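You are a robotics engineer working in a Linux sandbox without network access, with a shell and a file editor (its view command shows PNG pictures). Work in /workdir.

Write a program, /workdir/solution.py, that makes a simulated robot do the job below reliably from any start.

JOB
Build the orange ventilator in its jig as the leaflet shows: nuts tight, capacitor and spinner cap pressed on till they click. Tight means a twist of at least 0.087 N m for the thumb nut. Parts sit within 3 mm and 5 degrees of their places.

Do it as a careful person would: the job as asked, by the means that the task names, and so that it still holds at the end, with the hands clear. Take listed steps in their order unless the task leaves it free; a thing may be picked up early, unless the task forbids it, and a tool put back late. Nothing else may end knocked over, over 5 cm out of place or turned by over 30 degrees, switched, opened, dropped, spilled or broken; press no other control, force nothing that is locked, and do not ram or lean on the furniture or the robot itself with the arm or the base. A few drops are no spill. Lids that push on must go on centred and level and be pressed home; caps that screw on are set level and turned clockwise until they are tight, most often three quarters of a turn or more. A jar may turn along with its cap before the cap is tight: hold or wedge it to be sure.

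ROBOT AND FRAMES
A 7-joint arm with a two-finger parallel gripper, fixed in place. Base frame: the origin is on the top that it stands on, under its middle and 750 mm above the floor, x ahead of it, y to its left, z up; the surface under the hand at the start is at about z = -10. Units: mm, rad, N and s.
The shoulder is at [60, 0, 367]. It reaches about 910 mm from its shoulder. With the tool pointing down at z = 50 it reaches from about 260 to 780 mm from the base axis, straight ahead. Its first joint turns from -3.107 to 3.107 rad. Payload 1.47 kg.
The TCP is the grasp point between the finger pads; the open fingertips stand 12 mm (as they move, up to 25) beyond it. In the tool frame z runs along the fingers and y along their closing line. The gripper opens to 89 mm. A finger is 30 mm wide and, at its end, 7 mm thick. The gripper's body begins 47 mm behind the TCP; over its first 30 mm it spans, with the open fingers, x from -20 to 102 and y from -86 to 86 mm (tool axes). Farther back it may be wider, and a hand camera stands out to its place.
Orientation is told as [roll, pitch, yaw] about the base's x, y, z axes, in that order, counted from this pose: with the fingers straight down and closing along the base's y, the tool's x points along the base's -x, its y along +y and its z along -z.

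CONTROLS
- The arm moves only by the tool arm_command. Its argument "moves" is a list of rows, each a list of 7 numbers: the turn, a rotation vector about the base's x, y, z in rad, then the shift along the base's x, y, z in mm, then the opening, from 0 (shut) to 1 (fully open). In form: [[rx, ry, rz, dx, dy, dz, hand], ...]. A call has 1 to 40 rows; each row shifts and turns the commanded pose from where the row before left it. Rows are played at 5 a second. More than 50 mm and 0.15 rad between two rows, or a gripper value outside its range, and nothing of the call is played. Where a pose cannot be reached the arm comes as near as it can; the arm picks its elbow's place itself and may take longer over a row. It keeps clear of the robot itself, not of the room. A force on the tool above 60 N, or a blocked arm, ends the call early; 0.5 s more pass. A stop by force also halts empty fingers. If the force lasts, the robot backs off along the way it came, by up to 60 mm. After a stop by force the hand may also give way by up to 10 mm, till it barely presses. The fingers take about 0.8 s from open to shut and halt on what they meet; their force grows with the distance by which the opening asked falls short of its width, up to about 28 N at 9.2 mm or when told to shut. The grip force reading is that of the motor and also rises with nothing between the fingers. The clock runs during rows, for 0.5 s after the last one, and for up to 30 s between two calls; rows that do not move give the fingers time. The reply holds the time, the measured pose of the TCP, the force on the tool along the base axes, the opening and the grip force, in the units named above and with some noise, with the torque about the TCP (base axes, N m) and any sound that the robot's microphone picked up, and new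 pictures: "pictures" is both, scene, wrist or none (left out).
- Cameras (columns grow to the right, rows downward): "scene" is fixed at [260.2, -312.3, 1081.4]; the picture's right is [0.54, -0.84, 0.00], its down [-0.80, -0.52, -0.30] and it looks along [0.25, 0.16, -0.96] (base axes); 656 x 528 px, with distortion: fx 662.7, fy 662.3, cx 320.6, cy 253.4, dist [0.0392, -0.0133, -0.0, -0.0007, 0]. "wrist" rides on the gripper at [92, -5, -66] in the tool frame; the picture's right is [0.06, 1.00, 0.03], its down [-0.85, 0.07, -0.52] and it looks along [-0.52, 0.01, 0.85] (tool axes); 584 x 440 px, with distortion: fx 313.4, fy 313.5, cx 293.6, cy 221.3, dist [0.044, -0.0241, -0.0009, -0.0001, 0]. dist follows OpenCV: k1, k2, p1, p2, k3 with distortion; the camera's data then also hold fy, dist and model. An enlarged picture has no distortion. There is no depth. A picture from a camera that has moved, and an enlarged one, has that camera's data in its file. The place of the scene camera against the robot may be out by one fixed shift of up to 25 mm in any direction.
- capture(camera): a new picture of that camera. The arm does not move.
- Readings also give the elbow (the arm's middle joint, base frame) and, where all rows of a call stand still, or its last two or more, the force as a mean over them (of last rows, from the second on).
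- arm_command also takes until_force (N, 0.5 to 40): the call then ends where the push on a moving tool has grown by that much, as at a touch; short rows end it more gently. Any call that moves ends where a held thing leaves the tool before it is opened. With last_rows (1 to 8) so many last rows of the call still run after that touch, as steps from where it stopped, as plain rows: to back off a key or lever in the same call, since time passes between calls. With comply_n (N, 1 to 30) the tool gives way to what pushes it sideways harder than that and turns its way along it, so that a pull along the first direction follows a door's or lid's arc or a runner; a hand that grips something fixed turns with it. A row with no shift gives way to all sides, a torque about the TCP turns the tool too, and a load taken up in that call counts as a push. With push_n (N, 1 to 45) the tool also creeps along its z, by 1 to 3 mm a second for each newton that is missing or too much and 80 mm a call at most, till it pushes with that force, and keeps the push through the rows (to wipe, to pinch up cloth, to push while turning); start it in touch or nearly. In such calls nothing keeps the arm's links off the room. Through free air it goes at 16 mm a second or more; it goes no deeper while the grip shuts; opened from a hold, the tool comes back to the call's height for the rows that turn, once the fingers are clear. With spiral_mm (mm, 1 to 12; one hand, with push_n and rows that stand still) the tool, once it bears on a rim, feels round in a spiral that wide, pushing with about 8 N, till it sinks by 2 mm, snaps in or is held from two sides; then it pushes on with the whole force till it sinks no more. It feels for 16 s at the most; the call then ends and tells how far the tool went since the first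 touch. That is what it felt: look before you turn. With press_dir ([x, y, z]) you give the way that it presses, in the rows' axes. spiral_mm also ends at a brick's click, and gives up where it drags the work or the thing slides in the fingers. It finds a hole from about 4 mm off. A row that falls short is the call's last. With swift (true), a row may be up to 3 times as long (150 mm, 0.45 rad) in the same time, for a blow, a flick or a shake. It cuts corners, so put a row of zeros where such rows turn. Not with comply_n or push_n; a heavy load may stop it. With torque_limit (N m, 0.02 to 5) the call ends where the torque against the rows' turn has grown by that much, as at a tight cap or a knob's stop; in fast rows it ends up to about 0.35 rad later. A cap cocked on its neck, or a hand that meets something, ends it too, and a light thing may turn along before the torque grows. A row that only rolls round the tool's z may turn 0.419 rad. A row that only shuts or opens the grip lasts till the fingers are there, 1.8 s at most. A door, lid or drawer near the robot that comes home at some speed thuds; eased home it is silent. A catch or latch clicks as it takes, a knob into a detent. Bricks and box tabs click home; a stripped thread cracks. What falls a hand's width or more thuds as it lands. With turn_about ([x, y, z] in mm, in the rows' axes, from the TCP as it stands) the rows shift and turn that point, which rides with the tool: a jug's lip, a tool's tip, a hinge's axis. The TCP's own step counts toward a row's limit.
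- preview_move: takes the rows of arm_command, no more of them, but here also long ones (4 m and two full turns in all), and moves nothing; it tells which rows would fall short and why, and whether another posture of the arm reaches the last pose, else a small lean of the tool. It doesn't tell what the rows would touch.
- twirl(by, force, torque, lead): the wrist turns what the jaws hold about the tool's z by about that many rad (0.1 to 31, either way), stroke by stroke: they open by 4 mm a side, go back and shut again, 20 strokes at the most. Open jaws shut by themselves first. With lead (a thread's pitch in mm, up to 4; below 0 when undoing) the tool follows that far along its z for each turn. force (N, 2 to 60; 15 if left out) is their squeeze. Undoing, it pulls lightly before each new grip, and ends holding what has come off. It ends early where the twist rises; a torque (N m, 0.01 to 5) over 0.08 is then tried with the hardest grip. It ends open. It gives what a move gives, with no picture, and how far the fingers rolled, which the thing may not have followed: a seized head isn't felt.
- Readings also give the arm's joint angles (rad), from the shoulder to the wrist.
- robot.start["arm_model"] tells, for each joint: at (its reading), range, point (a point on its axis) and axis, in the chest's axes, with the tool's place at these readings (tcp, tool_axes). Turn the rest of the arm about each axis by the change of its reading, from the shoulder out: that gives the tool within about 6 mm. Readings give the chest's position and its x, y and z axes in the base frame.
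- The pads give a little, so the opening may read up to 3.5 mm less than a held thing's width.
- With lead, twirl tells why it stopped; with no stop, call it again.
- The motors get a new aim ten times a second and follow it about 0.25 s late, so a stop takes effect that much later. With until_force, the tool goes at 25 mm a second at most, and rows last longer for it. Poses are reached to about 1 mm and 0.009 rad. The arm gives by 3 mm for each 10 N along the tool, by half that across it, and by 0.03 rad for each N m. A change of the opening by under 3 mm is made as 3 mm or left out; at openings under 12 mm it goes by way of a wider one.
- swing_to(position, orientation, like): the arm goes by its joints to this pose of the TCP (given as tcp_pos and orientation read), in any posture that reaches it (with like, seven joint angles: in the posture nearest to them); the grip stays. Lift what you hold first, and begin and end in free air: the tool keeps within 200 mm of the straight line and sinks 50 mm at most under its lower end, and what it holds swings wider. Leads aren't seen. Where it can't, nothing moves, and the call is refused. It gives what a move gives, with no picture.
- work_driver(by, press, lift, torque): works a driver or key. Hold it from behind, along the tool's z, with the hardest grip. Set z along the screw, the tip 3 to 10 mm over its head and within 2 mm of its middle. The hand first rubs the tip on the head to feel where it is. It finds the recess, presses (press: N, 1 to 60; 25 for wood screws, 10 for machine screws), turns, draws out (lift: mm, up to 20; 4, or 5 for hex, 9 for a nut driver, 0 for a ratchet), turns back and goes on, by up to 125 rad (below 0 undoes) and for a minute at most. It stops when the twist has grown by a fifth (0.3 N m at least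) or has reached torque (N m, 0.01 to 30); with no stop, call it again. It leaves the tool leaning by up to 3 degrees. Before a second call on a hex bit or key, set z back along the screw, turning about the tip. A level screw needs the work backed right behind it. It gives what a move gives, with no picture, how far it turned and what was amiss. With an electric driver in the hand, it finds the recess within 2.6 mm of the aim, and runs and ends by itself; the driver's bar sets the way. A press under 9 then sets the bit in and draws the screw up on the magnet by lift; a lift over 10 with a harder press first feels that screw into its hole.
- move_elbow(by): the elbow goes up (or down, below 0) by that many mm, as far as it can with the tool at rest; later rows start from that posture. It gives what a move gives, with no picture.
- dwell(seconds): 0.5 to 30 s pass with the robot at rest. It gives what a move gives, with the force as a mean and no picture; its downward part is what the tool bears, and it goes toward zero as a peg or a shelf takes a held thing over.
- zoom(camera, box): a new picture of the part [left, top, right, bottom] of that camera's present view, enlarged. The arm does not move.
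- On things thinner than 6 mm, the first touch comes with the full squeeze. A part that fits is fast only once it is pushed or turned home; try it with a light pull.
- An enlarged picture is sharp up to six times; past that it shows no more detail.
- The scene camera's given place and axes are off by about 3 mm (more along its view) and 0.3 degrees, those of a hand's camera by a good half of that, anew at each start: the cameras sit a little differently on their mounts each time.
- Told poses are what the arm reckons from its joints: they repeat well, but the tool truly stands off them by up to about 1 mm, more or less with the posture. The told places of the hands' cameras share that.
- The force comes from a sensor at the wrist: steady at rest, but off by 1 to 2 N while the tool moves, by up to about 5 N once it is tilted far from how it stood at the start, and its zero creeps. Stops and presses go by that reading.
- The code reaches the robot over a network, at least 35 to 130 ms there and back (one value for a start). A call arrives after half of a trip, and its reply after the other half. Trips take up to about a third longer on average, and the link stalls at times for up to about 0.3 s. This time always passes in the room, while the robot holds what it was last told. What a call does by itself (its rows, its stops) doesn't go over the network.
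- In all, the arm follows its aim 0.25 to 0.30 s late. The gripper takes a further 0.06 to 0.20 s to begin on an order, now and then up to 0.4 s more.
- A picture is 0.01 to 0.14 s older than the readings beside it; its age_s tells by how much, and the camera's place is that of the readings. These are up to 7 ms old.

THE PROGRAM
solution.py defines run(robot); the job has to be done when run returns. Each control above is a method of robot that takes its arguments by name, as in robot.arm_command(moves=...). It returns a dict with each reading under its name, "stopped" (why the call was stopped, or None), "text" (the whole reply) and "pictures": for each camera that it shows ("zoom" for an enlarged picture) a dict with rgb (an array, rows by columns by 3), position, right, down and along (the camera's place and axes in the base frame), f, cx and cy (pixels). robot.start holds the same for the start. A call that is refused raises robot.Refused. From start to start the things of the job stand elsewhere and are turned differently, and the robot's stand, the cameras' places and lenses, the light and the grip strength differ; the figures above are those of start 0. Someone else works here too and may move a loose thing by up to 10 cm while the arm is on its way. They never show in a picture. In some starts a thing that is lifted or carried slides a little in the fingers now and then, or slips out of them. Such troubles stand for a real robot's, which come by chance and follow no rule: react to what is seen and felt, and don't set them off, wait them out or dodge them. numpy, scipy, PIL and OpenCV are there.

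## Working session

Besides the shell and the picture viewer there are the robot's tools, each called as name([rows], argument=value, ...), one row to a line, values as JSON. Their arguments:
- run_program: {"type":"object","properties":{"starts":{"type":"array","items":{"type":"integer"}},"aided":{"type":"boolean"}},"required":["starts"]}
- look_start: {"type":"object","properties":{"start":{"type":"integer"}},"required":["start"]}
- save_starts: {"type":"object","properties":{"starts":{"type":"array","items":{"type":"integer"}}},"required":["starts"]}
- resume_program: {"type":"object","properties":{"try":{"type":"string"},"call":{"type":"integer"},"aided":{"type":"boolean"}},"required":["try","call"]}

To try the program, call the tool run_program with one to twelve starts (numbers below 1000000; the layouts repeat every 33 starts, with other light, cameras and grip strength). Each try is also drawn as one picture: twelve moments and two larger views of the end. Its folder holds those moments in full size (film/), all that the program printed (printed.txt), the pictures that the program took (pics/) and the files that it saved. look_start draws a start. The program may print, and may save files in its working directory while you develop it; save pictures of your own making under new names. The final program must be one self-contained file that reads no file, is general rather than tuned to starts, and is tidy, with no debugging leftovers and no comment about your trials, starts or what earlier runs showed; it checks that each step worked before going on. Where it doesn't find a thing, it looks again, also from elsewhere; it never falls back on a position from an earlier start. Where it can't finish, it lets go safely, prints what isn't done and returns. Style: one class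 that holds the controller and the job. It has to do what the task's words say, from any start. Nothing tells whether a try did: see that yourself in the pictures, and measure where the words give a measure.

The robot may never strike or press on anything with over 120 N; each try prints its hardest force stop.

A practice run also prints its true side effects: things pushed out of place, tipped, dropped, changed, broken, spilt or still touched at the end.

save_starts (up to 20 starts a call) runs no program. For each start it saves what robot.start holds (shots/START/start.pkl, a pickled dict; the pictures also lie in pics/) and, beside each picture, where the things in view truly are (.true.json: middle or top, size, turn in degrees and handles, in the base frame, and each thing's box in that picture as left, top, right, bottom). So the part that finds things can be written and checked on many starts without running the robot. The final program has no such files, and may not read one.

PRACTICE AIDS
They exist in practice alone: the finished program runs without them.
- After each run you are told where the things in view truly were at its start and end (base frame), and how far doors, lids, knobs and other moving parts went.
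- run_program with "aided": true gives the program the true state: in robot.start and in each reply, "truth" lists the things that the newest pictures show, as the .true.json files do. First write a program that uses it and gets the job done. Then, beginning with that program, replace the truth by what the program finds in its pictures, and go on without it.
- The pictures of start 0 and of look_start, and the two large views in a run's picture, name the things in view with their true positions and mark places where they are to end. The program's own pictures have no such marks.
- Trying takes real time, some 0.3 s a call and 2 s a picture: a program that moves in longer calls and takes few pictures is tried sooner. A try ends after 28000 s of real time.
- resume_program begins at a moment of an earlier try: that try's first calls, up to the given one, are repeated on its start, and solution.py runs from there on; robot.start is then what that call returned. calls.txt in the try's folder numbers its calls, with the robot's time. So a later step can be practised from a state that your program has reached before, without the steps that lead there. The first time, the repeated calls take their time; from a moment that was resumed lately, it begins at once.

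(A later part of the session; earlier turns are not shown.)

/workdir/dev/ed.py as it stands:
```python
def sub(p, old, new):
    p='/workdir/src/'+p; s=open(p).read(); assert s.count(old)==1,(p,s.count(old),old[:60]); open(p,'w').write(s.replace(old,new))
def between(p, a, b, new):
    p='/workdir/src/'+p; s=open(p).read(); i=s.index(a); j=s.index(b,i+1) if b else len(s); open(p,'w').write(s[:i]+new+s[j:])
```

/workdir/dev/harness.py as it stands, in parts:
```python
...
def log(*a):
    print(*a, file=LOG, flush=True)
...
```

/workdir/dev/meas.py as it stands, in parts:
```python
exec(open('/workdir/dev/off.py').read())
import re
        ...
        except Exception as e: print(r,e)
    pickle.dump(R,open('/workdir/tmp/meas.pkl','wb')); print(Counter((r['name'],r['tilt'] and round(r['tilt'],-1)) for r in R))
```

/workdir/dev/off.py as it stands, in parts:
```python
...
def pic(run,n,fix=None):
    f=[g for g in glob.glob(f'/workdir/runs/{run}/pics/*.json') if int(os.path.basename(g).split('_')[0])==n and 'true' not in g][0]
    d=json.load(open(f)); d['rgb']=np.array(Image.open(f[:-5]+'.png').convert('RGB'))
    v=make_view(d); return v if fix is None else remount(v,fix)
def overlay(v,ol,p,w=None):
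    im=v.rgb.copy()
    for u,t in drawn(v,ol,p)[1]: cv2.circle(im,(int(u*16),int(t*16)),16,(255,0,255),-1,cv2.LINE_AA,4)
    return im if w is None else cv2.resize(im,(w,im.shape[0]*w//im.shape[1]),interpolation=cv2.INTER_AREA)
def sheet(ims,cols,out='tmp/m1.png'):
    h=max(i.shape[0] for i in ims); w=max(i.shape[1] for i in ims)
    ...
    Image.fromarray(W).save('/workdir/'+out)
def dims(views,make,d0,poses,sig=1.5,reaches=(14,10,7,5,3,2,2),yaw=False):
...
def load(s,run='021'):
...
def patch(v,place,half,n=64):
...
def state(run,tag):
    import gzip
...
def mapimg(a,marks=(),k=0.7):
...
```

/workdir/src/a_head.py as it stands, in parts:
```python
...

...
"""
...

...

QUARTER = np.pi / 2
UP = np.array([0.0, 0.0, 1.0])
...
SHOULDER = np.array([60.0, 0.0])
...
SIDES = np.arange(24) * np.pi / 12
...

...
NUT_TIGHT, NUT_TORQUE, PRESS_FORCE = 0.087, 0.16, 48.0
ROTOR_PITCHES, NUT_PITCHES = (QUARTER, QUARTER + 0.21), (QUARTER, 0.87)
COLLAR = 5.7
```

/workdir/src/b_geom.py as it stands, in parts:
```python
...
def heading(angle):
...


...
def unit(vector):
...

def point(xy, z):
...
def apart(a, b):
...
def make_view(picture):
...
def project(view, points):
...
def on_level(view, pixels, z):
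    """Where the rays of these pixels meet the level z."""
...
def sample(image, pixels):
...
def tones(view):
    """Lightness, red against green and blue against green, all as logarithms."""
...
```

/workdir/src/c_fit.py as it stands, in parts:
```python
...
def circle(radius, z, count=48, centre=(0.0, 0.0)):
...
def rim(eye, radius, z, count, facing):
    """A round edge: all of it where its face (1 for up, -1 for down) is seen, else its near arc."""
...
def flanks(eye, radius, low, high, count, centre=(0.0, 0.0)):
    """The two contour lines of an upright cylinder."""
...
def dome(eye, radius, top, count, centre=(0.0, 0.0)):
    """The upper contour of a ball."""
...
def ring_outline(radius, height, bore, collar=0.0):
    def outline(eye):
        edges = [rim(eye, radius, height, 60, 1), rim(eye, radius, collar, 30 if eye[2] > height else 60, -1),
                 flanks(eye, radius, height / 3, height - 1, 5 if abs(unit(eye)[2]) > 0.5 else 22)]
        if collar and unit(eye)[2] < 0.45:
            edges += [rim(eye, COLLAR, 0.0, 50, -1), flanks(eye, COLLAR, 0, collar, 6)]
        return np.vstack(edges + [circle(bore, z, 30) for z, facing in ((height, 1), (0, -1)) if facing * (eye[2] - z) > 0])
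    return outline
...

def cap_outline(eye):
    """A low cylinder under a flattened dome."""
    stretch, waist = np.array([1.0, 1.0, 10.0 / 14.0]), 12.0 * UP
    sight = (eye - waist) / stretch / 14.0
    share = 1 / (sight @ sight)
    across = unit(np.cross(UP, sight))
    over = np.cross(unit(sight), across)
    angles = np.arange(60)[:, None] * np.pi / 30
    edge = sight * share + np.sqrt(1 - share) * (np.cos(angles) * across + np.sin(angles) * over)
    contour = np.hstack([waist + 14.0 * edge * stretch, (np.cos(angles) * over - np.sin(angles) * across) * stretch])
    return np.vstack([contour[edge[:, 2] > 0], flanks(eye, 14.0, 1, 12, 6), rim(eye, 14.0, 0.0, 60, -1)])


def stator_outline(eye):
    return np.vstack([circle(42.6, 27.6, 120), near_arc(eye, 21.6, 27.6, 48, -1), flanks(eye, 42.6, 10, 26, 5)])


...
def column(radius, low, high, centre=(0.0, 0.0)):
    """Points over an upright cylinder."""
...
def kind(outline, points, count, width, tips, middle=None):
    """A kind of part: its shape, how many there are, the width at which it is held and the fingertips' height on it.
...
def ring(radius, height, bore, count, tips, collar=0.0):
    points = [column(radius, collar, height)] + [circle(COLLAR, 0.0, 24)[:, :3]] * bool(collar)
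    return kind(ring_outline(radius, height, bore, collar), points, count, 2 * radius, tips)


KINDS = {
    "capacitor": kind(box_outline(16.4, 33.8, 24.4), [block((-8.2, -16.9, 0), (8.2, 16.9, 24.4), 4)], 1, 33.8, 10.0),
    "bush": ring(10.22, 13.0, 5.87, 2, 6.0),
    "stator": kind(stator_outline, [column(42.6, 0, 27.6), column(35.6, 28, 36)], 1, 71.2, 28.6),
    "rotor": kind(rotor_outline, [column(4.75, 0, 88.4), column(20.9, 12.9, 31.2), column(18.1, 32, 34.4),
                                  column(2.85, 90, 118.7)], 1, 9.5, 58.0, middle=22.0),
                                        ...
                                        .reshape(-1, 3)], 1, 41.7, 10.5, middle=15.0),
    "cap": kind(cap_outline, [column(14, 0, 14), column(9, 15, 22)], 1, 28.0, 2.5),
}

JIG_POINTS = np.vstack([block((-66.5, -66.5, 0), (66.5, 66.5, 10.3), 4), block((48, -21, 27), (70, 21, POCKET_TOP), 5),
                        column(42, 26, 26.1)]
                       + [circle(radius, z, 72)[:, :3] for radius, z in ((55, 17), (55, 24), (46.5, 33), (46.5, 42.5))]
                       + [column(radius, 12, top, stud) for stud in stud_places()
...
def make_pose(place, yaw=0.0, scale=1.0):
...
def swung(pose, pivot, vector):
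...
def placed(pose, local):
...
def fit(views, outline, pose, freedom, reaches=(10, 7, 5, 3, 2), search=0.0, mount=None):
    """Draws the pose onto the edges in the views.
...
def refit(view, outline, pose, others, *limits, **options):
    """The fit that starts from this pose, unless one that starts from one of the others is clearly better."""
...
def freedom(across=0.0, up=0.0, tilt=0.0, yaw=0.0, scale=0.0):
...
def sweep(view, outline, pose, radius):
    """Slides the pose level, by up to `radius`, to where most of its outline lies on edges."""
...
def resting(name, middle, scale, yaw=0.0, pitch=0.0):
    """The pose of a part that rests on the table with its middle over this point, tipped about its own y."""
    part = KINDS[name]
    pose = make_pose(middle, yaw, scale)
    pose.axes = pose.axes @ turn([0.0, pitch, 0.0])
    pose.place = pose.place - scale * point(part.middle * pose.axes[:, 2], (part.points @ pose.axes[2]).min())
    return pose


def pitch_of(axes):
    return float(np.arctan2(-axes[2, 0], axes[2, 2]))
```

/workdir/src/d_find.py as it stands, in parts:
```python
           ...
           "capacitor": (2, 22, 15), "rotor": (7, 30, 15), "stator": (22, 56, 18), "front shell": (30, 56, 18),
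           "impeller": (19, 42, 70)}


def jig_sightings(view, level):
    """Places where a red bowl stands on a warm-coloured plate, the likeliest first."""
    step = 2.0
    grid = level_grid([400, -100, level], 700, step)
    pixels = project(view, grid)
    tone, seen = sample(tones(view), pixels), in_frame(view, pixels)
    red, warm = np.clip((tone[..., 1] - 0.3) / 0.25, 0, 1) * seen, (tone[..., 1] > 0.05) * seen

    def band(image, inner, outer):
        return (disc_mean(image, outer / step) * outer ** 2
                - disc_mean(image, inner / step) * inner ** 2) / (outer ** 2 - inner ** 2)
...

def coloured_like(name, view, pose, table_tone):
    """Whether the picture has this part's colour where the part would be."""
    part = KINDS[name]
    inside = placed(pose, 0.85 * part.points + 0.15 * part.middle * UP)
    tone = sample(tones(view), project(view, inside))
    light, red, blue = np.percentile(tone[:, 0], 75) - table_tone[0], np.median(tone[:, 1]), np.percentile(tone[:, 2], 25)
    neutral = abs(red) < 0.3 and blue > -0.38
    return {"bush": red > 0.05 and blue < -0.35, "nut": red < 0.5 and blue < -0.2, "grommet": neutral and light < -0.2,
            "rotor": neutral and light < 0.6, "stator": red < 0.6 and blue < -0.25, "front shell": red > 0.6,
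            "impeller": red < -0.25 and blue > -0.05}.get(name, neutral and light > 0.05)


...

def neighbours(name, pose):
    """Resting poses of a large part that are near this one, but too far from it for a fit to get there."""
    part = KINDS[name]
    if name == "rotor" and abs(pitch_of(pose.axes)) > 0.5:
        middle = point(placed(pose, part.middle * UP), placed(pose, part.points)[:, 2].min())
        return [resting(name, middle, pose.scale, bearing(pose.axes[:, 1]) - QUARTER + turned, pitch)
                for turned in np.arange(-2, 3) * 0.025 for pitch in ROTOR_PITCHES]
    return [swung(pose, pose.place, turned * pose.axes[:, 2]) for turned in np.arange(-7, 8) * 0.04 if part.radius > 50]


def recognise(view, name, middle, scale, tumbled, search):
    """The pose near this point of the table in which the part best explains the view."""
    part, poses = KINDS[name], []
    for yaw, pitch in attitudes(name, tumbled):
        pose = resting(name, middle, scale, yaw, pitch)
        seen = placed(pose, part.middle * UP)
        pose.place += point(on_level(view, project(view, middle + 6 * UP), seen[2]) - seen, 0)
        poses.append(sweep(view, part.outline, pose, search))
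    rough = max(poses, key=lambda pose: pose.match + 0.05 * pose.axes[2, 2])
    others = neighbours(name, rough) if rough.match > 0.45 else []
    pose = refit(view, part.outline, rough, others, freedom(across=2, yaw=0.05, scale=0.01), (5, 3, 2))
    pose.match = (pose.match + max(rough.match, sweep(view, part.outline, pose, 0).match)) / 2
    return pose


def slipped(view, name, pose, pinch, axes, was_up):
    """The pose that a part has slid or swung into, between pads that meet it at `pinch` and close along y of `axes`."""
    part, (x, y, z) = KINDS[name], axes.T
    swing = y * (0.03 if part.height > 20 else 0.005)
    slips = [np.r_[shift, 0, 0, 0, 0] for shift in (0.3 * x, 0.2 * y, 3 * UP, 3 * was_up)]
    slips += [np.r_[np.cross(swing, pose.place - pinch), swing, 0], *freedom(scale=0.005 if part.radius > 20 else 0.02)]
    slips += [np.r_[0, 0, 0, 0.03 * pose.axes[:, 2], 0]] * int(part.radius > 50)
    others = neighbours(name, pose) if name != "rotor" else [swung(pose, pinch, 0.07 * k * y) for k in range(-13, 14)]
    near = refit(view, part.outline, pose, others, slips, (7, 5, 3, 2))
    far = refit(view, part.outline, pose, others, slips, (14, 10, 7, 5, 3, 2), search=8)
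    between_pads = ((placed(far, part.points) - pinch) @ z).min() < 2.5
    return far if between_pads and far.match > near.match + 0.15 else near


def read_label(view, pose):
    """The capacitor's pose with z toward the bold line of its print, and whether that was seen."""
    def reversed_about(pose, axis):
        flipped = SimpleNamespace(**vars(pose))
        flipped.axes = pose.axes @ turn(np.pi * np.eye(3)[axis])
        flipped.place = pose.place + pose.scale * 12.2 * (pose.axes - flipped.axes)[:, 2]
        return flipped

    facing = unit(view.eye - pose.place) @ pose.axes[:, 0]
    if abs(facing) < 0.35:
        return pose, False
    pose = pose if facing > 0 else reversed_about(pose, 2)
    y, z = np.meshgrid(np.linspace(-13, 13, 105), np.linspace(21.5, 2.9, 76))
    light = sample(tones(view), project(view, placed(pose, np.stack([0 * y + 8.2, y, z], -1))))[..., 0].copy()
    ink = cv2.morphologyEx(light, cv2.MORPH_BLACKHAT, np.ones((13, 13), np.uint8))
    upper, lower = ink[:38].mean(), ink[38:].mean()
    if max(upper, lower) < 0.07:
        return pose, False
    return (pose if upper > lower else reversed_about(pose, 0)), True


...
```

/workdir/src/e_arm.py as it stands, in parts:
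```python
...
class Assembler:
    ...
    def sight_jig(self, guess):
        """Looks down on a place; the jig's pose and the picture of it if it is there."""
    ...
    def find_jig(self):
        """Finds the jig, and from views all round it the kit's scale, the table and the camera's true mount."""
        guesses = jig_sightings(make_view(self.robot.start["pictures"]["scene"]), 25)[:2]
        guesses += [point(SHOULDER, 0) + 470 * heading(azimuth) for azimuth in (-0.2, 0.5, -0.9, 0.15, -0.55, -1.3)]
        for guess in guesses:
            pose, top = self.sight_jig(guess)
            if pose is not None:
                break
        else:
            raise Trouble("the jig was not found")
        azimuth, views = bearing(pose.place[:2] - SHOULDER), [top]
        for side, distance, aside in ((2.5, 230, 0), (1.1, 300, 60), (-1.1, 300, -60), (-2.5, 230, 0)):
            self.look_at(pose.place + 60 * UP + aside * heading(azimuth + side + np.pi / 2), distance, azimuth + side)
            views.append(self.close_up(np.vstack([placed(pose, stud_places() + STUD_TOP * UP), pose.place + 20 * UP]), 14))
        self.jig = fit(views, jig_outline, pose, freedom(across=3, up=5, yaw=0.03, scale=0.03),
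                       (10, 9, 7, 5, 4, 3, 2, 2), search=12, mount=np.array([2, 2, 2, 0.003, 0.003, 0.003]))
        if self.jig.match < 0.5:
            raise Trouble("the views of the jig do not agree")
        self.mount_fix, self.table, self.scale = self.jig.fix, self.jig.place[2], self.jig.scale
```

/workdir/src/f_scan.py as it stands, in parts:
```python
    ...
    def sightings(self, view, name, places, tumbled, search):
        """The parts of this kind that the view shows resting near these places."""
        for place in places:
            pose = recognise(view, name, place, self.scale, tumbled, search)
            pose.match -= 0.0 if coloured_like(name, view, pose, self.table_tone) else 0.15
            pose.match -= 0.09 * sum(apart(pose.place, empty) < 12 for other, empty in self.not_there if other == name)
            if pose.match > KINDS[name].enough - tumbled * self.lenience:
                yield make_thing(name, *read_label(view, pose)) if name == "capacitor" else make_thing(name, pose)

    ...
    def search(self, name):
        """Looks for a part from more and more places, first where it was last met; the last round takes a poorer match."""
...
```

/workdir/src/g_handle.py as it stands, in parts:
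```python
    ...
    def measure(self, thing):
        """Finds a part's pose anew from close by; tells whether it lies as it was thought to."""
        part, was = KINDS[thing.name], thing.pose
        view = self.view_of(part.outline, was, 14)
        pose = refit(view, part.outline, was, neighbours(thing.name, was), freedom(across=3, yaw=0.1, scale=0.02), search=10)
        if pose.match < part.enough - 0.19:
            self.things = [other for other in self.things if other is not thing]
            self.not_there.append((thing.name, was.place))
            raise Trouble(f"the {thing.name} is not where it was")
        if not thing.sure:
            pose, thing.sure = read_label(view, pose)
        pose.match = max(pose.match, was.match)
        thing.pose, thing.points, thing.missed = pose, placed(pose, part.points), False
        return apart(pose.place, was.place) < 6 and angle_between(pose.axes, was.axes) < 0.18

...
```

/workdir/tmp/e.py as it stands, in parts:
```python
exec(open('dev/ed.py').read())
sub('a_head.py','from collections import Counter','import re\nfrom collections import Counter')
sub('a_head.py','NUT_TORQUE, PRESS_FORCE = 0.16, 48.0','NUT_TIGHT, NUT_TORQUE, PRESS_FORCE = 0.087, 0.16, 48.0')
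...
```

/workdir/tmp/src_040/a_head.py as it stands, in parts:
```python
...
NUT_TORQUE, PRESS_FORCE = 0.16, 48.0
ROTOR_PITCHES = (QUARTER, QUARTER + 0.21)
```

View /workdir/tmp/m1.png

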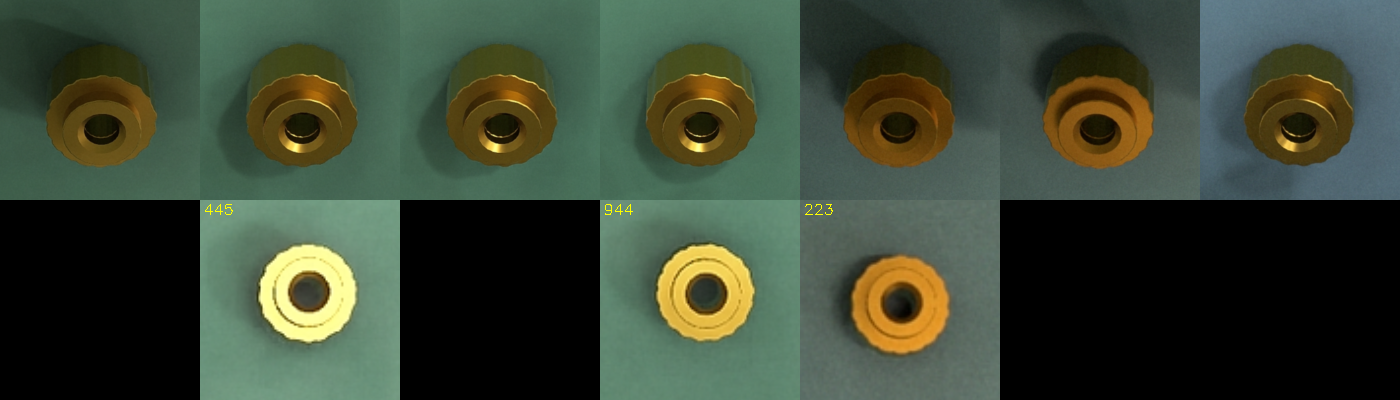

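```bash
cd /workdir && python3 - <<'P'
exec(open('dev/ed.py').read())
sub('c_fit.py','''        return np.vstack(edges + [circle(bore, z, 30) for z, facing in ((height, 1), (0, -1)) if facing * (eye[2] - z) > 0])''',
'''        mouths = [circle(bore, height, 30)] * int(eye[2] > height) + [circle(bore + bool(collar), 0.0, 30)] * int(eye[2] < 0)
        return np.vstack(edges + mouths)''')
sub('c_fit.py','''def pitch_of(axes):''','''def overturned(name, pose, axis=1):
    """The pose after half a turn about one of the part's own axes."""
    return swung(pose, placed(pose, KINDS[name].height / 2 * UP), np.pi * pose.axes[:, axis])


def pitch_of(axes):''')
between('d_find.py','''    def reversed_about(pose, axis):''','''    facing = unit(view.eye''','')
sub('d_find.py','reversed_about(pose, 2)','overturned("capacitor", pose, 2)')
sub('d_find.py','reversed_about(pose, 0)','overturned("capacitor", pose, 0)')
P
python3 - <<'P'
exec(open('/workdir/dev/off.py').read())
R=pickle.load(open('/workdir/tmp/meas.pkl','rb'))
D={}
for r in R:
    if r['name'] not in ('nut','cap') or abs(r['place'][2]-r['table'])>.5: continue
    v=pic(r['run'],r['k'],r['fix']); p=make_pose(r['place'],0,r['scale']); ol=KINDS[r['name']].outline
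    ms=[fit([v],ol,q,freedom(across=3,yaw=.1,scale=.02),search=10).match for q in (p,overturned(r['name'],p))]
    r['ms']=ms; D.setdefault((r['name'],r['tilt'] and round(r['tilt'],-1)),[]).append(r)
ims=[]
for k,L in D.items():
    d=np.sort([r['ms'][1]-r['ms'][0] for r in L]); print(k,len(d),d[:3],d[-8:], np.sort([max(r['ms']) for r in L])[:4])
for r in R:
    if r['name']=='cap' and r['run'].startswith('046') and r['run']!='046_start38':
        im=patch(pic(r['run'],r['k'],r['fix']),r['place']+6*UP,26,140); cv2.putText(im,f"{r['run'][-2:]} f{r['f']} {np.round(r.get('ms',r['m']),2)}",(1,10),0,.35,(255,255,0),1); ims.append(im)
sheet(ims,10)
P
```

```text
('nut', 0) 131 [-0.48 -0.46 -0.43] [-0.04 -0.02 -0.01 -0.01  0.    0.    0.    0.07] [0.   0.   0.   0.14]
('cap', None) 97 [-0.63 -0.6  -0.56] [0.   0.01 0.02 0.08 0.12 0.2  0.35 0.42] [0.38 0.68 0.71 0.71]
('cap', 0) 1 [-0.3] [-0.3] [0.83]
('nut', 50) 3 [0.01 0.05 0.06] [0.01 0.05 0.06] [0.37 0.39 0.45]
('nut', None) 22 [-0.48 -0.39 -0.32] [0.09 0.09 0.1  0.11 0.12 0.12 0.13 0.17] [0.61 0.68 0.68 0.69]
('nut', 180) 7 [0.02 0.08 0.12] [0.02 0.08 0.12 0.13 0.14 0.17 0.17] [0.68 0.74 0.79 0.79]
```

View /workdir/tmp/m1.png

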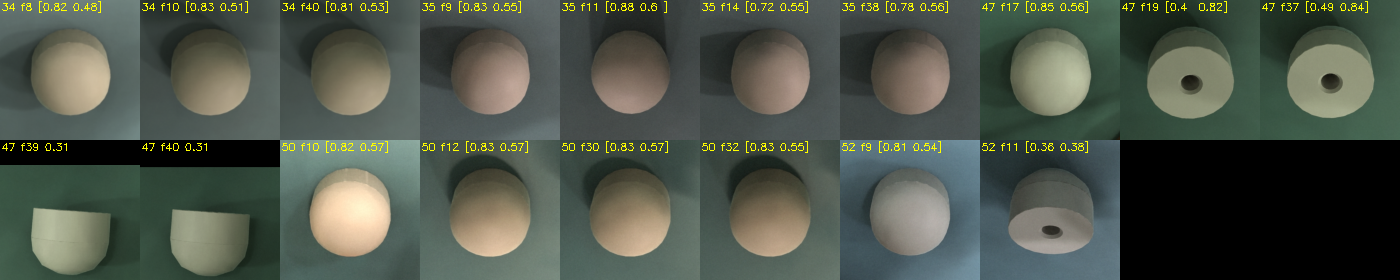

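```bash
cd /workdir && python3 - <<'P'
exec(open('/workdir/dev/off.py').read())
import re
ims=[]
for s in (34,35,38,47,50,52):
    run=f'046_start{s}'; a=state(run,0); L=open(f'runs/{run}/log.txt').read().split('\n'); ids=[]; marks=[]; done=set(); drop=None
    for l in L:
        m=re.match(r'  id size (\d+) at \[([^]]*)\] -> (\w+) ([\d.]+)',l)
        if m and m[3]!='None': ids.append((m[3],np.array(m[2].split(),float),m[4]))
        m=re.match(r'#(\d+) t\d+ arm_c5 +p(\[[^]]*\]).*gap(39|40)',l)
        if m: drop=eval(m[2])
        m=re.search(r'TROUBLE the (\w+) is out of reach',l)
        if m:
            n,p,mm=[i for i in ids if i[0]==m[1]][-1]
            if (n,tuple((p/30).round())) in done: continue
            done.add((n,tuple((p/30).round()))); marks.append(p)
            print(s,n,mm,p.round(),'jig',((point(p,0)-a.jig.place)@a.jig.axes)[:2].round(),'reach',round(apart(p,SHOULDER)),'bounds',a.bounds[0],a.bounds[1][1],'drop',drop,round(apart(drop,p)))
    ims.append(mapimg(a,marks,0.34))
sheet(ims,3)
P
```

```text
34 cap 0.90 [435. 397.] jig [-362. -344.] reach 546 bounds [-378. -616.] 639.9999999999999 drop [264.5, 307.6, 81.3] 192
35 spacer 0.77 [513. 374.] jig [-340. -322.] reach 588 bounds [-376. -614.] 640.0000000000003 drop [433.3, 310.3, 109.3] 102
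38 grommet 0.78 [359. 487.] jig [-272. -580.] reach 571 bounds [-372. -612.] 640.0 drop [358.1, 382.1, 94.7] 105
47 spacer 0.75 [131. 176.] jig [ 122. -392.] reach 189 bounds [-320. -614.] 640.0000000000002 drop [149.6, 414.7, 116.8] 240
50 nut 0.86 [-119.  432.] jig [-136. -572.] reach 468 bounds [-378. -616.] 640.0000000000003 drop [-17.3, 395.8, 98.6] 108
52 cap 0.65 [897. 199.] jig [-22. 412.] reach 861 bounds [-376. -614.] 640.0000000000001 drop [75.5, 399.1, 97.7] 846
52 grommet 0.86 [ 53. 609.] jig [-338. -472.] reach 609 bounds [-376. -614.] 640.0000000000001 drop [30.8, 530.3, 50.9] 82
```

View /workdir/tmp/m1.png

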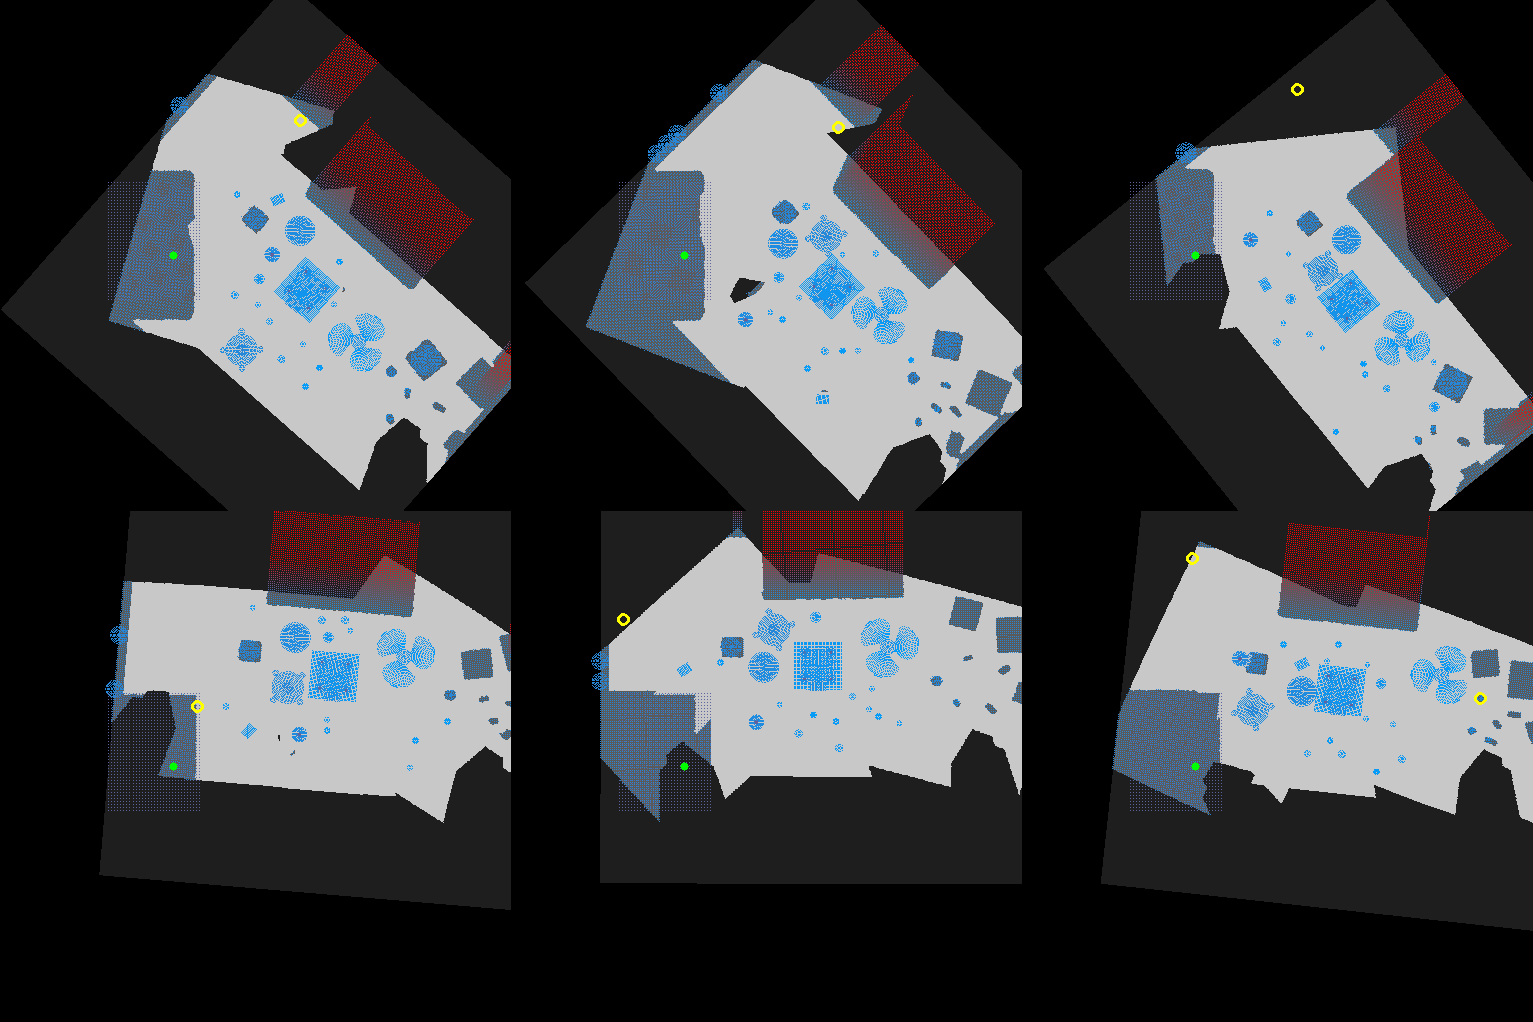

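```bash
cd /workdir && python3 - <<'P'
exec(open('/workdir/dev/off.py').read())
R=pickle.load(open('/workdir/tmp/meas.pkl','rb'))
def feats(name,view,pose,tt):
    part=KINDS[name]; inside=placed(pose,0.85*part.points+0.15*part.middle*UP)
    tone=sample(tones(view),project(view,inside))
    return np.percentile(tone-[tt[0],0,0],[10,25,50,75,90],axis=0)
D={}
for r in R:
    if abs(r['place'][2]-r['table'])>.5 or r['m']<.55 or r['name']=='capacitor' or (r['run']=='046_start38' and r['name']=='cap'): continue
    v=pic(r['run'],r['k'],r['fix']); p=make_pose(r['place'],0,r['scale'])
    D.setdefault(r['name'],[]).append((feats(r['name'],v,p,r['tt']),r['m']))
S=pickle.load(open('/workdir/tmp/feat.pkl','rb'))
q=lambda x:np.percentile(x,[0,3,97,100]).round(2)
for name,L in D.items():
    for tag,F in (('close',np.array([f for f,m in L])),('scan ',np.array([r['f'] for r in S if r['name']==name==r['real'] and r['m']>.6]))):
        if len(F): print(name[:7].ljust(7),tag,len(F),'L75',q(F[:,3,0]),'R50',q(F[:,2,1]),'B25',q(F[:,1,2]),'B75-25',q(F[:,3,2]-F[:,1,2])[2:],'R75-25',q(F[:,3,1]-F[:,1,1])[2:],q([m for f,m in L])[:2] if tag=='close' else '')
for r in S:
    if r['name']=='cap' and r['real'] is None and r['m']>.7 and r['ok']: print(r['m'],r['f'].T)
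P
```

```text
bush    close 63 L75 [-1.04 -1.   -0.3  -0.09] R50 [0.25 0.27 0.48 0.52] B25 [-1.15 -0.99 -0.57 -0.56] B75-25 [0.27 0.38] R75-25 [0.33 0.33] [0.73 0.73]
bush    scan  100 L75 [-0.83 -0.7   0.15  0.27] R50 [0.18 0.25 0.49 0.54] B25 [-1.12 -1.11 -0.54 -0.53] B75-25 [0.44 0.46] R75-25 [0.31 0.34] 
stator  close 27 L75 [-0.77 -0.77 -0.36 -0.29] R50 [0.15 0.22 0.43 0.47] B25 [-1.1  -1.01 -0.4  -0.38] B75-25 [0.89 0.89] R75-25 [0.73 0.73] [0.64 0.65]
rotor   close 20 L75 [-0.22 -0.21  0.17  0.21] R50 [-0.08 -0.07  0.06  0.08] B25 [-0.18 -0.18  0.    0.  ] B75-25 [0.05 0.06] R75-25 [0.19 0.19] [0.82 0.83]
spacer  close 33 L75 [-0.19 -0.08  0.45  0.51] R50 [-0.05 -0.04  0.12  0.13] B25 [-0.26 -0.25 -0.05 -0.05] B75-25 [0.04 0.05] R75-25 [0.08 0.09] [0.82 0.82]
spacer  scan  54 L75 [0.09 0.17 0.66 0.66] R50 [-0.1  -0.08  0.12  0.13] B25 [-0.23 -0.22 -0.05 -0.04] B75-25 [0.11 0.11] R75-25 [0.14 0.15] 
front s close 26 L75 [-0.74 -0.73 -0.34 -0.26] R50 [0.68 0.74 1.02 1.05] B25 [-1.27 -1.27 -0.3  -0.22] B75-25 [0.35 0.38] R75-25 [0.09 0.11] [0.56 0.6 ]
grommet close 118 L75 [-1.73 -1.49 -0.85 -0.73] R50 [-0.07 -0.03  0.1   0.11] B25 [-0.17 -0.15  0.01  0.02] B75-25 [0.05 0.05] R75-25 [0.11 0.15] [0.72 0.76]
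grommet scan  226 L75 [-1.27 -1.12 -0.56 -0.51] R50 [-0.08 -0.04  0.12  0.12] B25 [-0.18 -0.15  0.03  0.04] B75-25 [0.04 0.07] R75-25 [0.15 0.18] 
nut     close 156 L75 [-1.36 -1.14 -0.15  0.61] R50 [-0.04  0.1   0.35  0.37] B25 [-1.43 -1.38 -0.72 -0.7 ] B75-25 [0.42 0.51] R75-25 [0.36 0.38] [0.6  0.63]
nut     scan  202 L75 [-0.78 -0.72  0.63  0.73] R50 [-0.11 -0.    0.36  0.38] B25 [-1.36 -1.24 -0.28  0.05] B75-25 [0.46 0.82] R75-25 [0.32 0.37] 
impelle close 26 L75 [-0.15 -0.08  0.29  0.32] R50 [-0.54 -0.52 -0.36 -0.31] B25 [-0.02 -0.01  0.3   0.32] B75-25 [0.33 0.37] R75-25 [0.29 0.29] [0.6  0.72]
cap     close 90 L75 [-0.14 -0.01  0.48  0.66] R50 [-0.04 -0.03  0.12  0.14] B25 [-0.22 -0.21 -0.05 -0.01] B75-25 [0.04 0.05] R75-25 [0.05 0.05] [0.7  0.71]
cap     scan  56 L75 [0.16 0.22 0.72 0.84] R50 [-0.07 -0.06  0.13  0.13] B25 [-0.24 -0.22 -0.03 -0.02] B75-25 [0.06 0.09] R75-25 [0.06 0.06] 
0.8543411763814779 [[-0.1   0.36  0.4   0.44  0.47]
 [ 0.05  0.07  0.12  0.16  0.2 ]
 [-0.39 -0.33 -0.29 -0.26 -0.23]]
0.7598686085806953 [[-0.5   0.45  0.56  0.58  0.59]
 [ 0.09  0.12  0.13  0.14  0.17]
 [-0.4  -0.33 -0.22 -0.2  -0.2 ]]
0.8625023874544329 [[-0.09  0.37  0.41  0.46  0.48]
 [ 0.03  0.05  0.1   0.14  0.16]
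 [-0.37 -0.33 -0.28 -0.26 -0.23]]
0.8578683706430288 [[-0.09  0.36  0.4   0.45  0.48]
 [ 0.04  0.06  0.11  0.16  0.19]
 [-0.39 -0.33 -0.28 -0.25 -0.22]]
```

```bash
cd /workdir && python3 - <<'P'
exec(open('dev/ed.py').read())
sub('c_fit.py','''    return np.vstack([contour[edge[:, 2] > 0], flanks(eye, 14.0, 1, 12, 6), rim(eye, 14.0, 0.0, 60, -1)])''',
'''    edges = [contour[edge[:, 2] > 0], flanks(eye, 14.0, 1, 12, 6), rim(eye, 14.0, 0.0, 60, -1)]
    return np.vstack(edges + [circle(3.6, 0.0, 30)] * int(eye[2] < 0))''')
sub('c_fit.py','''[column(14, 0, 14), column(9, 15, 22)], 1, 28.0, 2.5),''','''[column(14, 0, 12)] + [circle(14 * np.cos(rise), 12 + 10 * np.sin(rise), 20)[:, :3]
                                                   for rise in SIDES[1:7]], 1, 28.0, 2.5, middle=9.5),''')
P
python3 - <<'P'
exec(open('/workdir/dev/off.py').read())
R=pickle.load(open('/workdir/tmp/meas.pkl','rb'))
D={}
for r in R:
    if abs(r['place'][2]-r['table'])>.5 or r['m']<.6: D.setdefault((r['name'],r['tilt']),[]).append(r['m'])
for k,v in D.items(): print(k,np.sort(v)[:9])
ims=[]
for r in R:
    if r['name']=='cap' and (r['run'][:3],r['run'][-2:],r['f']) in [('046',*x) for x in (('47',39),('47',19),('47',37),('52',11),('38',35))]:
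        v=pic(r['run'],r['k'],r['fix']); out=[]
        for pitch in np.radians(np.arange(90,181,10)):
            p=max([sweep(v,cap_outline,resting('cap',point(r['place'],r['table']),r['scale'],yaw,pitch),16) for yaw in SIDES],key=lambda p:p.match)
            out.append(fit([v],cap_outline,p,freedom(across=3,up=1,tilt=.2,yaw=.1,scale=.01)))
        p=max(out,key=lambda p:p.match); print(r['run'],r['f'],p.match,np.degrees(np.arccos(p.axes[2,2]))); ims.append(overlay(v,cap_outline,p,300))
sheet(ims,5)
P
```

```text
('capacitor', 90) [0.42 0.75 0.76 0.77 0.78 0.8  0.81 0.82 0.82]
('rotor', 102) [0.65 0.71]
('grommet', 0) [0. 0. 0.]
('capacitor', 0) [0.]
('front shell', 0) [0.56]
('rotor', 90) [0.47 0.49 0.51 0.54 0.56 0.62 0.65 0.68 0.69]
('nut', 0) [0.   0.   0.   0.11]
('nut', 90) [0.04 0.5  0.7  0.73 0.74 0.81 0.83 0.89 0.89]
('nut', 50) [0.35 0.37 0.41]
('spacer', None) [0.82 0.83]
('nut', None) [0.78 0.82 0.89]
('grommet', 90) [0.9  0.91]
('cap', None) [0.31 0.31 0.33 0.49 0.51 0.55 0.57]
046_start38 35 0.7746478873239436 99.9115723555051
046_start47 19 0.7364341085271318 179.41653321254444
046_start47 37 0.7286821705426356 179.4396443648123
046_start47 39 0.7285714285714285 100.27471949223097
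046_start52 11 0.7183098591549296 94.83201332675755
```

View /workdir/tmp/m1.png

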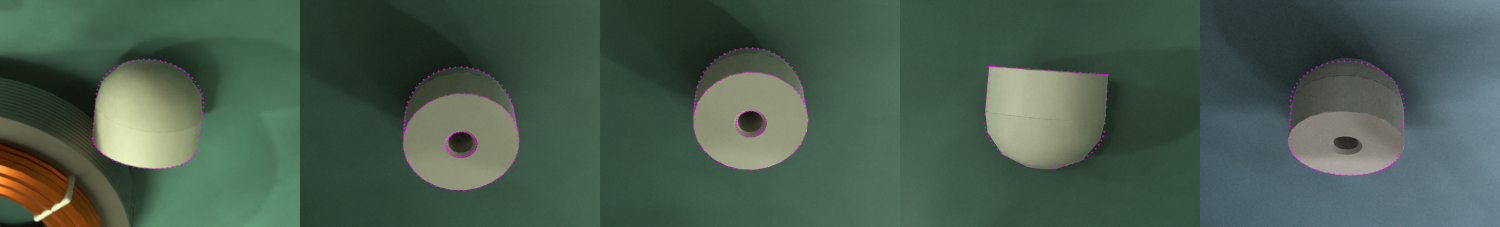

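```bash
cd /workdir && python3 - <<'P'
exec(open('/workdir/dev/off.py').read())
R=pickle.load(open('/workdir/tmp/meas.pkl','rb'))
def make(r,w,h,rb):
    def ol(eye):
        stretch, waist = np.array([1.0, 1.0, (h-w) / r]), w * UP
        sight = (eye - waist) / stretch / r
        share = 1 / (sight @ sight)
        across = unit(np.cross(UP, sight)); over = np.cross(unit(sight), across)
        angles = (np.arange(60)[:, None]+.5) * np.pi / 30
        edge = sight * share + np.sqrt(1 - share) * (np.cos(angles) * across + np.sin(angles) * over)
        contour = np.hstack([waist + r * edge * stretch, (np.cos(angles) * over - np.sin(angles) * across) * stretch])
        return np.vstack([contour[:30], flanks(eye, r, 1, 9, 6), rim(eye, rb, 0.0, 60, -1)]+ [circle(3.4, 0.0, 30)] * int(eye[2] < 0))
    return ol
for lying in (90,100):
    V=[];P=[]
    for r in R:
        key=(r['run'][-2:],r['f']); pitch={('47',39):lying,('47',19):180,('52',11):lying,('38',35):lying,('47',17):0,('52',9):0,('38',10):0}.get(key)
        if r['name']=='cap' and r['run'][:3]=='046' and pitch is not None:
            v=pic(r['run'],r['k'],r['fix']); V.append(v)
            P.append(max([sweep(v,cap_outline,resting('cap',point(r['place'],r['table']),r['scale'],yaw,np.radians(pitch)),16) for yaw in np.arange(0,6.28,.06)],key=lambda p:p.match))
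    ims=dims(V,make,[14,11,22,14],P,yaw=True)
    if lying==90: keep=ims
sheet([i[20:250,70:310] for i in keep+ims],7)
P
```

```text
dims [14.24 10.44 22.45 14.17] shifts [-0.2  0.1 -3.5  0.7 -0.5 -1.9 -0.2 -0.1 -0.1 -0.1  0.1 -3.7 -0.7  0.4 -3.8 -0.2 -0.1  0.   1.6  0.1  6.1] inliers 0.89
dims [14.2  10.58 22.54 14.13] shifts [-0.1  0.1  0.6 -0.  -0.6 -2.4 -0.2 -0.1 -0.  -0.1  0.1 -0.2 -0.  -0.2  1.3 -0.2 -0.1 -0.  -0.1  0.8 -1.3] inliers 0.89
```

View /workdir/tmp/m1.png

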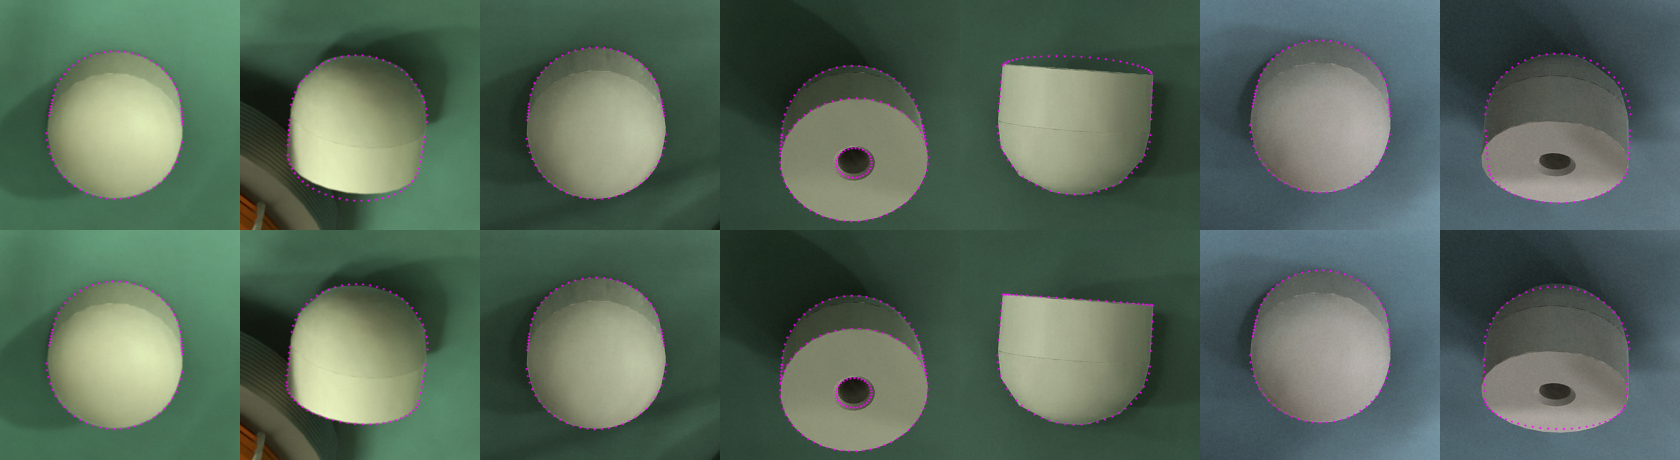

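```bash
cd /workdir && python3 - <<'P'
exec(open('dev/ed.py').read())
sub('a_head.py','ROTOR_PITCHES, NUT_PITCHES = (QUARTER, QUARTER + 0.21), (QUARTER, 0.87)\nCOLLAR = 5.7\n','ROTOR_PITCHES = (QUARTER, QUARTER + 0.21)\nNUT_COLLAR, CAP_RADIUS, CAP_WAIST, CAP_DOME = 5.7, 14.15, 10.6, 11.9\n')
s=open('src/c_fit.py').read().replace('COLLAR','NUT_COLLAR'); open('src/c_fit.py','w').write(s)
between('c_fit.py','def cap_outline','def stator_outline','''def cap_outline(eye):
    """A low cylinder under a flattened dome."""
    stretch, waist = np.array([CAP_RADIUS, CAP_RADIUS, CAP_DOME]), CAP_WAIST * UP
    sight = (eye - waist) / stretch
    share = 1 / (sight @ sight)
    across = unit(np.cross(UP, sight))
    over = np.cross(unit(sight), across)
    angles = np.arange(60)[:, None] * np.pi / 30
    edge = sight * share + np.sqrt(1 - share) * (np.cos(angles) * across + np.sin(angles) * over)
    contour = np.hstack([waist + edge * stretch, unit((np.cos(angles) * over - np.sin(angles) * across) * stretch)])
    edges = [contour[edge[:, 2] > 0], flanks(eye, CAP_RADIUS, 1, CAP_WAIST, 6), rim(eye, CAP_RADIUS, 0.0, 60, -1)]
    return np.vstack(edges + [circle(3.4, 0.0, 30)] * int(eye[2] < 0))


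''')
between('c_fit.py','    "cap": kind(','}\n\nJIG_POINTS','''    "cap": kind(cap_outline, [column(CAP_RADIUS, 0, CAP_WAIST)]
                + [circle(CAP_RADIUS * c, CAP_WAIST + CAP_DOME * s, 20)[:, :3] for c, s, _ in heading(SIDES[1:7])],
                1, 28.0, 2.5, middle=9.0),
''')
sub('c_fit.py','points, count, 2 * radius, tips)','points, count, 2 * radius, tips, (collar + height) / 2)')
sub('c_fit.py','''flanks(eye, NUT_COLLAR, 0, collar, 6)]
''','''flanks(eye, NUT_COLLAR, 0, collar, 4)]
''')
between('d_find.py','def coloured_like','def neighbours','''def off_colour(name, view, pose, table_tone):
    """How far a match is marked down because the picture lacks the part's colour there; glare excuses much."""
    part = KINDS[name]
    tone = sample(tones(view), project(view, placed(pose, 0.85 * part.points + 0.15 * part.middle * UP)))
    colour = np.array([np.percentile(tone[:, 0], 75) - table_tone[0], np.median(tone[:, 1]), np.percentile(tone[:, 2], 25)])
    amiss = np.abs(colour - np.clip(colour, *np.transpose(COLOURS[name]))).sum()
    return min(3 * amiss, 0.15 if colour[0] > 0.45 or part.radius > 20 else 0.5)


def attitudes(name, tumbled):
    """The pitches in which a part is looked for, each with its yaws; `tumbled` adds those after a fall."""
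    if name == "capacitor":
        return {pitch: np.arange(18) * np.pi / 18 for pitch in (-QUARTER, 0.0)}
    if name == "rotor":
        return {pitch: np.arange(90 if pitch else 1) * np.pi / 45 for pitch in (0.0, *ROTOR_PITCHES)}
    if name in ("front shell", "impeller"):
        return {0.0: SIDES / (4 if name == "front shell" else 3)}
    return {pitch: SIDES if 0 < pitch < np.pi else [0.0] for pitch in (0.0, *TUMBLES.get(name, ()) * tumbled)}


def guesses(view, name, middle, scale, tumbled, search):
    """Rough poses of a part that rests near this point of the table, one for each pitch that suits the view."""
    part = KINDS[name]

    def swept(yaw, pitch):
        pose = resting(name, middle, scale, yaw, pitch)
        seen = placed(pose, part.middle * UP)
        pose.place += point(on_level(view, project(view, middle + 6 * UP), seen[2]) - seen, 0)
        return sweep(view, part.outline, pose, search)

    poses = [max((swept(yaw, pitch) for yaw in yaws), key=lambda pose: pose.match)
             for pitch, yaws in attitudes(name, tumbled).items()]
    return [pose for pose in poses if pose.match > max(other.match for other in poses) - 0.12]


''')
between('d_find.py','def recognise','def slipped','''def recognise(view, name, *where):
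    """The pose near a point of the table in which the part best explains the view."""
    outline, poses = KINDS[name].outline, []
    for rough in guesses(view, name, *where):
        others = neighbours(name, rough) if rough.match > 0.45 else []
        poses.append(refit(view, outline, rough, others, freedom(across=2, yaw=0.05, scale=0.01), (5, 3, 2)))
        poses[-1].match = (poses[-1].match + max(rough.match, sweep(view, outline, poses[-1], 0).match)) / 2
    return max(poses, key=lambda pose: pose.match + 0.03 * abs(pose.axes[2, 2]))


''')
sub('d_find.py','''           "impeller": (19, 42, 70)}
''','''           "impeller": (19, 42, 70)}

# The ranges of a part's tones: its lightness against the table's, its red and its blue.
ANY, WHITE = (-9, 9), ((-0.3, 9), (-0.14, 0.17), (-0.29, 0.07))
COLOURS = {"spacer": WHITE, "cap": WHITE, "capacitor": WHITE, "grommet": ((-9, -0.35), *WHITE[1:]),
           "nut": (ANY, (-0.15, 0.42), (-9, -0.3)), "bush": (ANY, (0.14, 0.6), (-9, -0.48)),
           "rotor": ((-9, 0.55), (-0.25, 0.25), (-0.35, 9)), "stator": (ANY, (-9, 0.57), (-9, -0.28)),
           "front shell": (ANY, (0.62, 9), ANY), "impeller": (ANY, (-9, -0.27), (-0.05, 9))}

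# The pitches in which a small round part may come to rest after a fall.
TUMBLES = {"bush": (QUARTER,), "spacer": (QUARTER,), "grommet": (QUARTER,), "nut": (0.87, QUARTER, np.pi),
           "cap": (QUARTER, 1.76, 2.16, 2.62, np.pi)}
''')
sub('f_scan.py','pose.match -= 0.0 if coloured_like(name, view, pose, self.table_tone) else 0.15','pose.match -= off_colour(name, view, pose, self.table_tone)')
sub('e_arm.py','''        guesses = jig_sightings(make_view(self.robot.start["pictures"]["scene"]), 25)[:2]
        guesses += [''','''        places = jig_sightings(make_view(self.robot.start["pictures"]["scene"]), 25)[:2]
        places += [''')
sub('e_arm.py','''        for guess in guesses:
            pose, top = self.sight_jig(guess)''','''        for place in places:
            pose, top = self.sight_jig(place)''')
sub('g_handle.py','''        pose = refit(view, part.outline, was, neighbours(thing.name, was), freedom(across=3, yaw=0.1, scale=0.02), search=10)
        if pose.match < part.enough - 0.19:''','''        others = neighbours(thing.name, was)
        if thing.name in TUMBLES:
            others = guesses(view, thing.name, footing(thing.name, was), was.scale, True, 10)
        pose = refit(view, part.outline, was, others, freedom(across=3, yaw=0.1, scale=0.02), search=10)
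        if pose.match - off_colour(thing.name, view, pose, self.table_tone) < part.enough - 0.19:''')
sub('c_fit.py','''def overturned(''','''def footing(name, pose):
    """The point under the middle of a resting part."""
    return point(placed(pose, KINDS[name].middle * UP), placed(pose, KINDS[name].points)[:, 2].min())


def overturned(''')
sub('d_find.py','''        middle = point(placed(pose, part.middle * UP), placed(pose, part.points)[:, 2].min())
        return [resting(name, middle, pose.scale,''','''        return [resting(name, footing(name, pose), pose.scale,''')
sub('d_find.py','''    part = KINDS[name]
    if name == "rotor" and abs(pitch_of(pose.axes)) > 0.5:''','''    if name == "rotor" and abs(pitch_of(pose.axes)) > 0.5:''')
sub('d_find.py','* 0.04 if part.radius > 50]','* 0.04 if KINDS[name].radius > 50]')
P
cat > dev/mtest.py <<'P'
exec(open('/workdir/dev/off.py').read())
from multiprocessing import Pool
R=[r for r in pickle.load(open('/workdir/tmp/meas.pkl','rb')) if r['name'] in TUMBLES and r['m']>.2]
def work(r):
    cv2.setNumThreads(1); name=r['name']
    v=pic(r['run'],r['k'],r['fix']); was=make_pose(point(r['place'],r['table']),0,r['scale'])
    G=guesses(v,name,footing(name,was),was.scale,True,10)
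    F=sorted([fit([v],KINDS[name].outline,g,freedom(across=3,yaw=.1,scale=.02),search=10) for g in G],key=lambda p:-p.match)
    return [(round(np.degrees(abs(pitch_of(p.axes)))),round(p.match,2)) for p in F],off_colour(name,v,F[0],r['tt'])
if __name__=='__main__':
    with Pool(2) as p: O=p.map(work,R)
    C=Counter()
    for r,(o,c) in zip(R,O):
        C[r['name'],r['tilt'] and round(r['tilt'],-1),o[0][0]]+=1
        if c>0 or o[0][1]<.62 or len(o)>1 and o[0][1]-o[1][1]<.08: print(r['run'],r['f'],r['name'],r['tilt'],o,round(c,2))
    print(C)
P
time python3 dev/mtest.py
```

```text
041_start11 72 nut 0 [(0, 0.57)] 0.0
045_start11 65 nut 0 [(0, 0.61)] 0.0
046_start34 18 nut 90 [(90, 0.6)] 0.0
046_start34 37 nut None [(180, 0.67), (0, 0.63)] 0.0
046_start34 42 nut None [(180, 0.7), (0, 0.63)] 0.0
046_start34 58 nut None [(0, 0.6), (180, 0.58)] 0.0
046_start35 17 nut None [(0, 0.75), (180, 0.74)] 0.0
046_start38 12 cap None [(0, 0.99)] 0.5
046_start38 15 cap None [(0, 0.61)] 0.5
046_start38 33 cap None [(0, 0.58)] 0.5
046_start38 36 cap None [(0, 0.69)] 0.5
046_start38 51 nut None [(0, 0.62), (180, 0.61)] 0.0
046_start47 14 nut None [(180, 0.73), (0, 0.71)] 0.0
046_start47 22 nut 180 [(180, 0.75), (0, 0.68)] 0.0
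046_start50 28 nut 180 [(180, 0.67), (0, 0.63)] 0.0
046_start52 11 cap None [(101, 0.54), (90, 0.51)] 0.23
Counter({('nut', 0, 0): 127, ('grommet', 0, 0): 112, ('cap', None, 0): 94, ('bush', 0, 0): 58, ('spacer', 0, 0): 26, ('nut', None, 0): 12, ('nut', None, 180): 10, ('nut', 90, 90): 8, ('nut', 180, 180): 7, ('spacer', None, 0): 6, ('bush', None, 0): 5, ('grommet', None, 0): 4, ('cap', None, 101): 4, ('nut', 50, 50): 3, ('nut', None, 90): 3, ('spacer', None, 90): 2, ('grommet', 90, 90): 2, ('grommet', 180, 0): 2, ('cap', None, 180): 2, ('cap', 0, 0): 1, ('spacer', 180, 0): 1})
real	0m39.909s
user	1m8.157s
sys	0m7.240s
```

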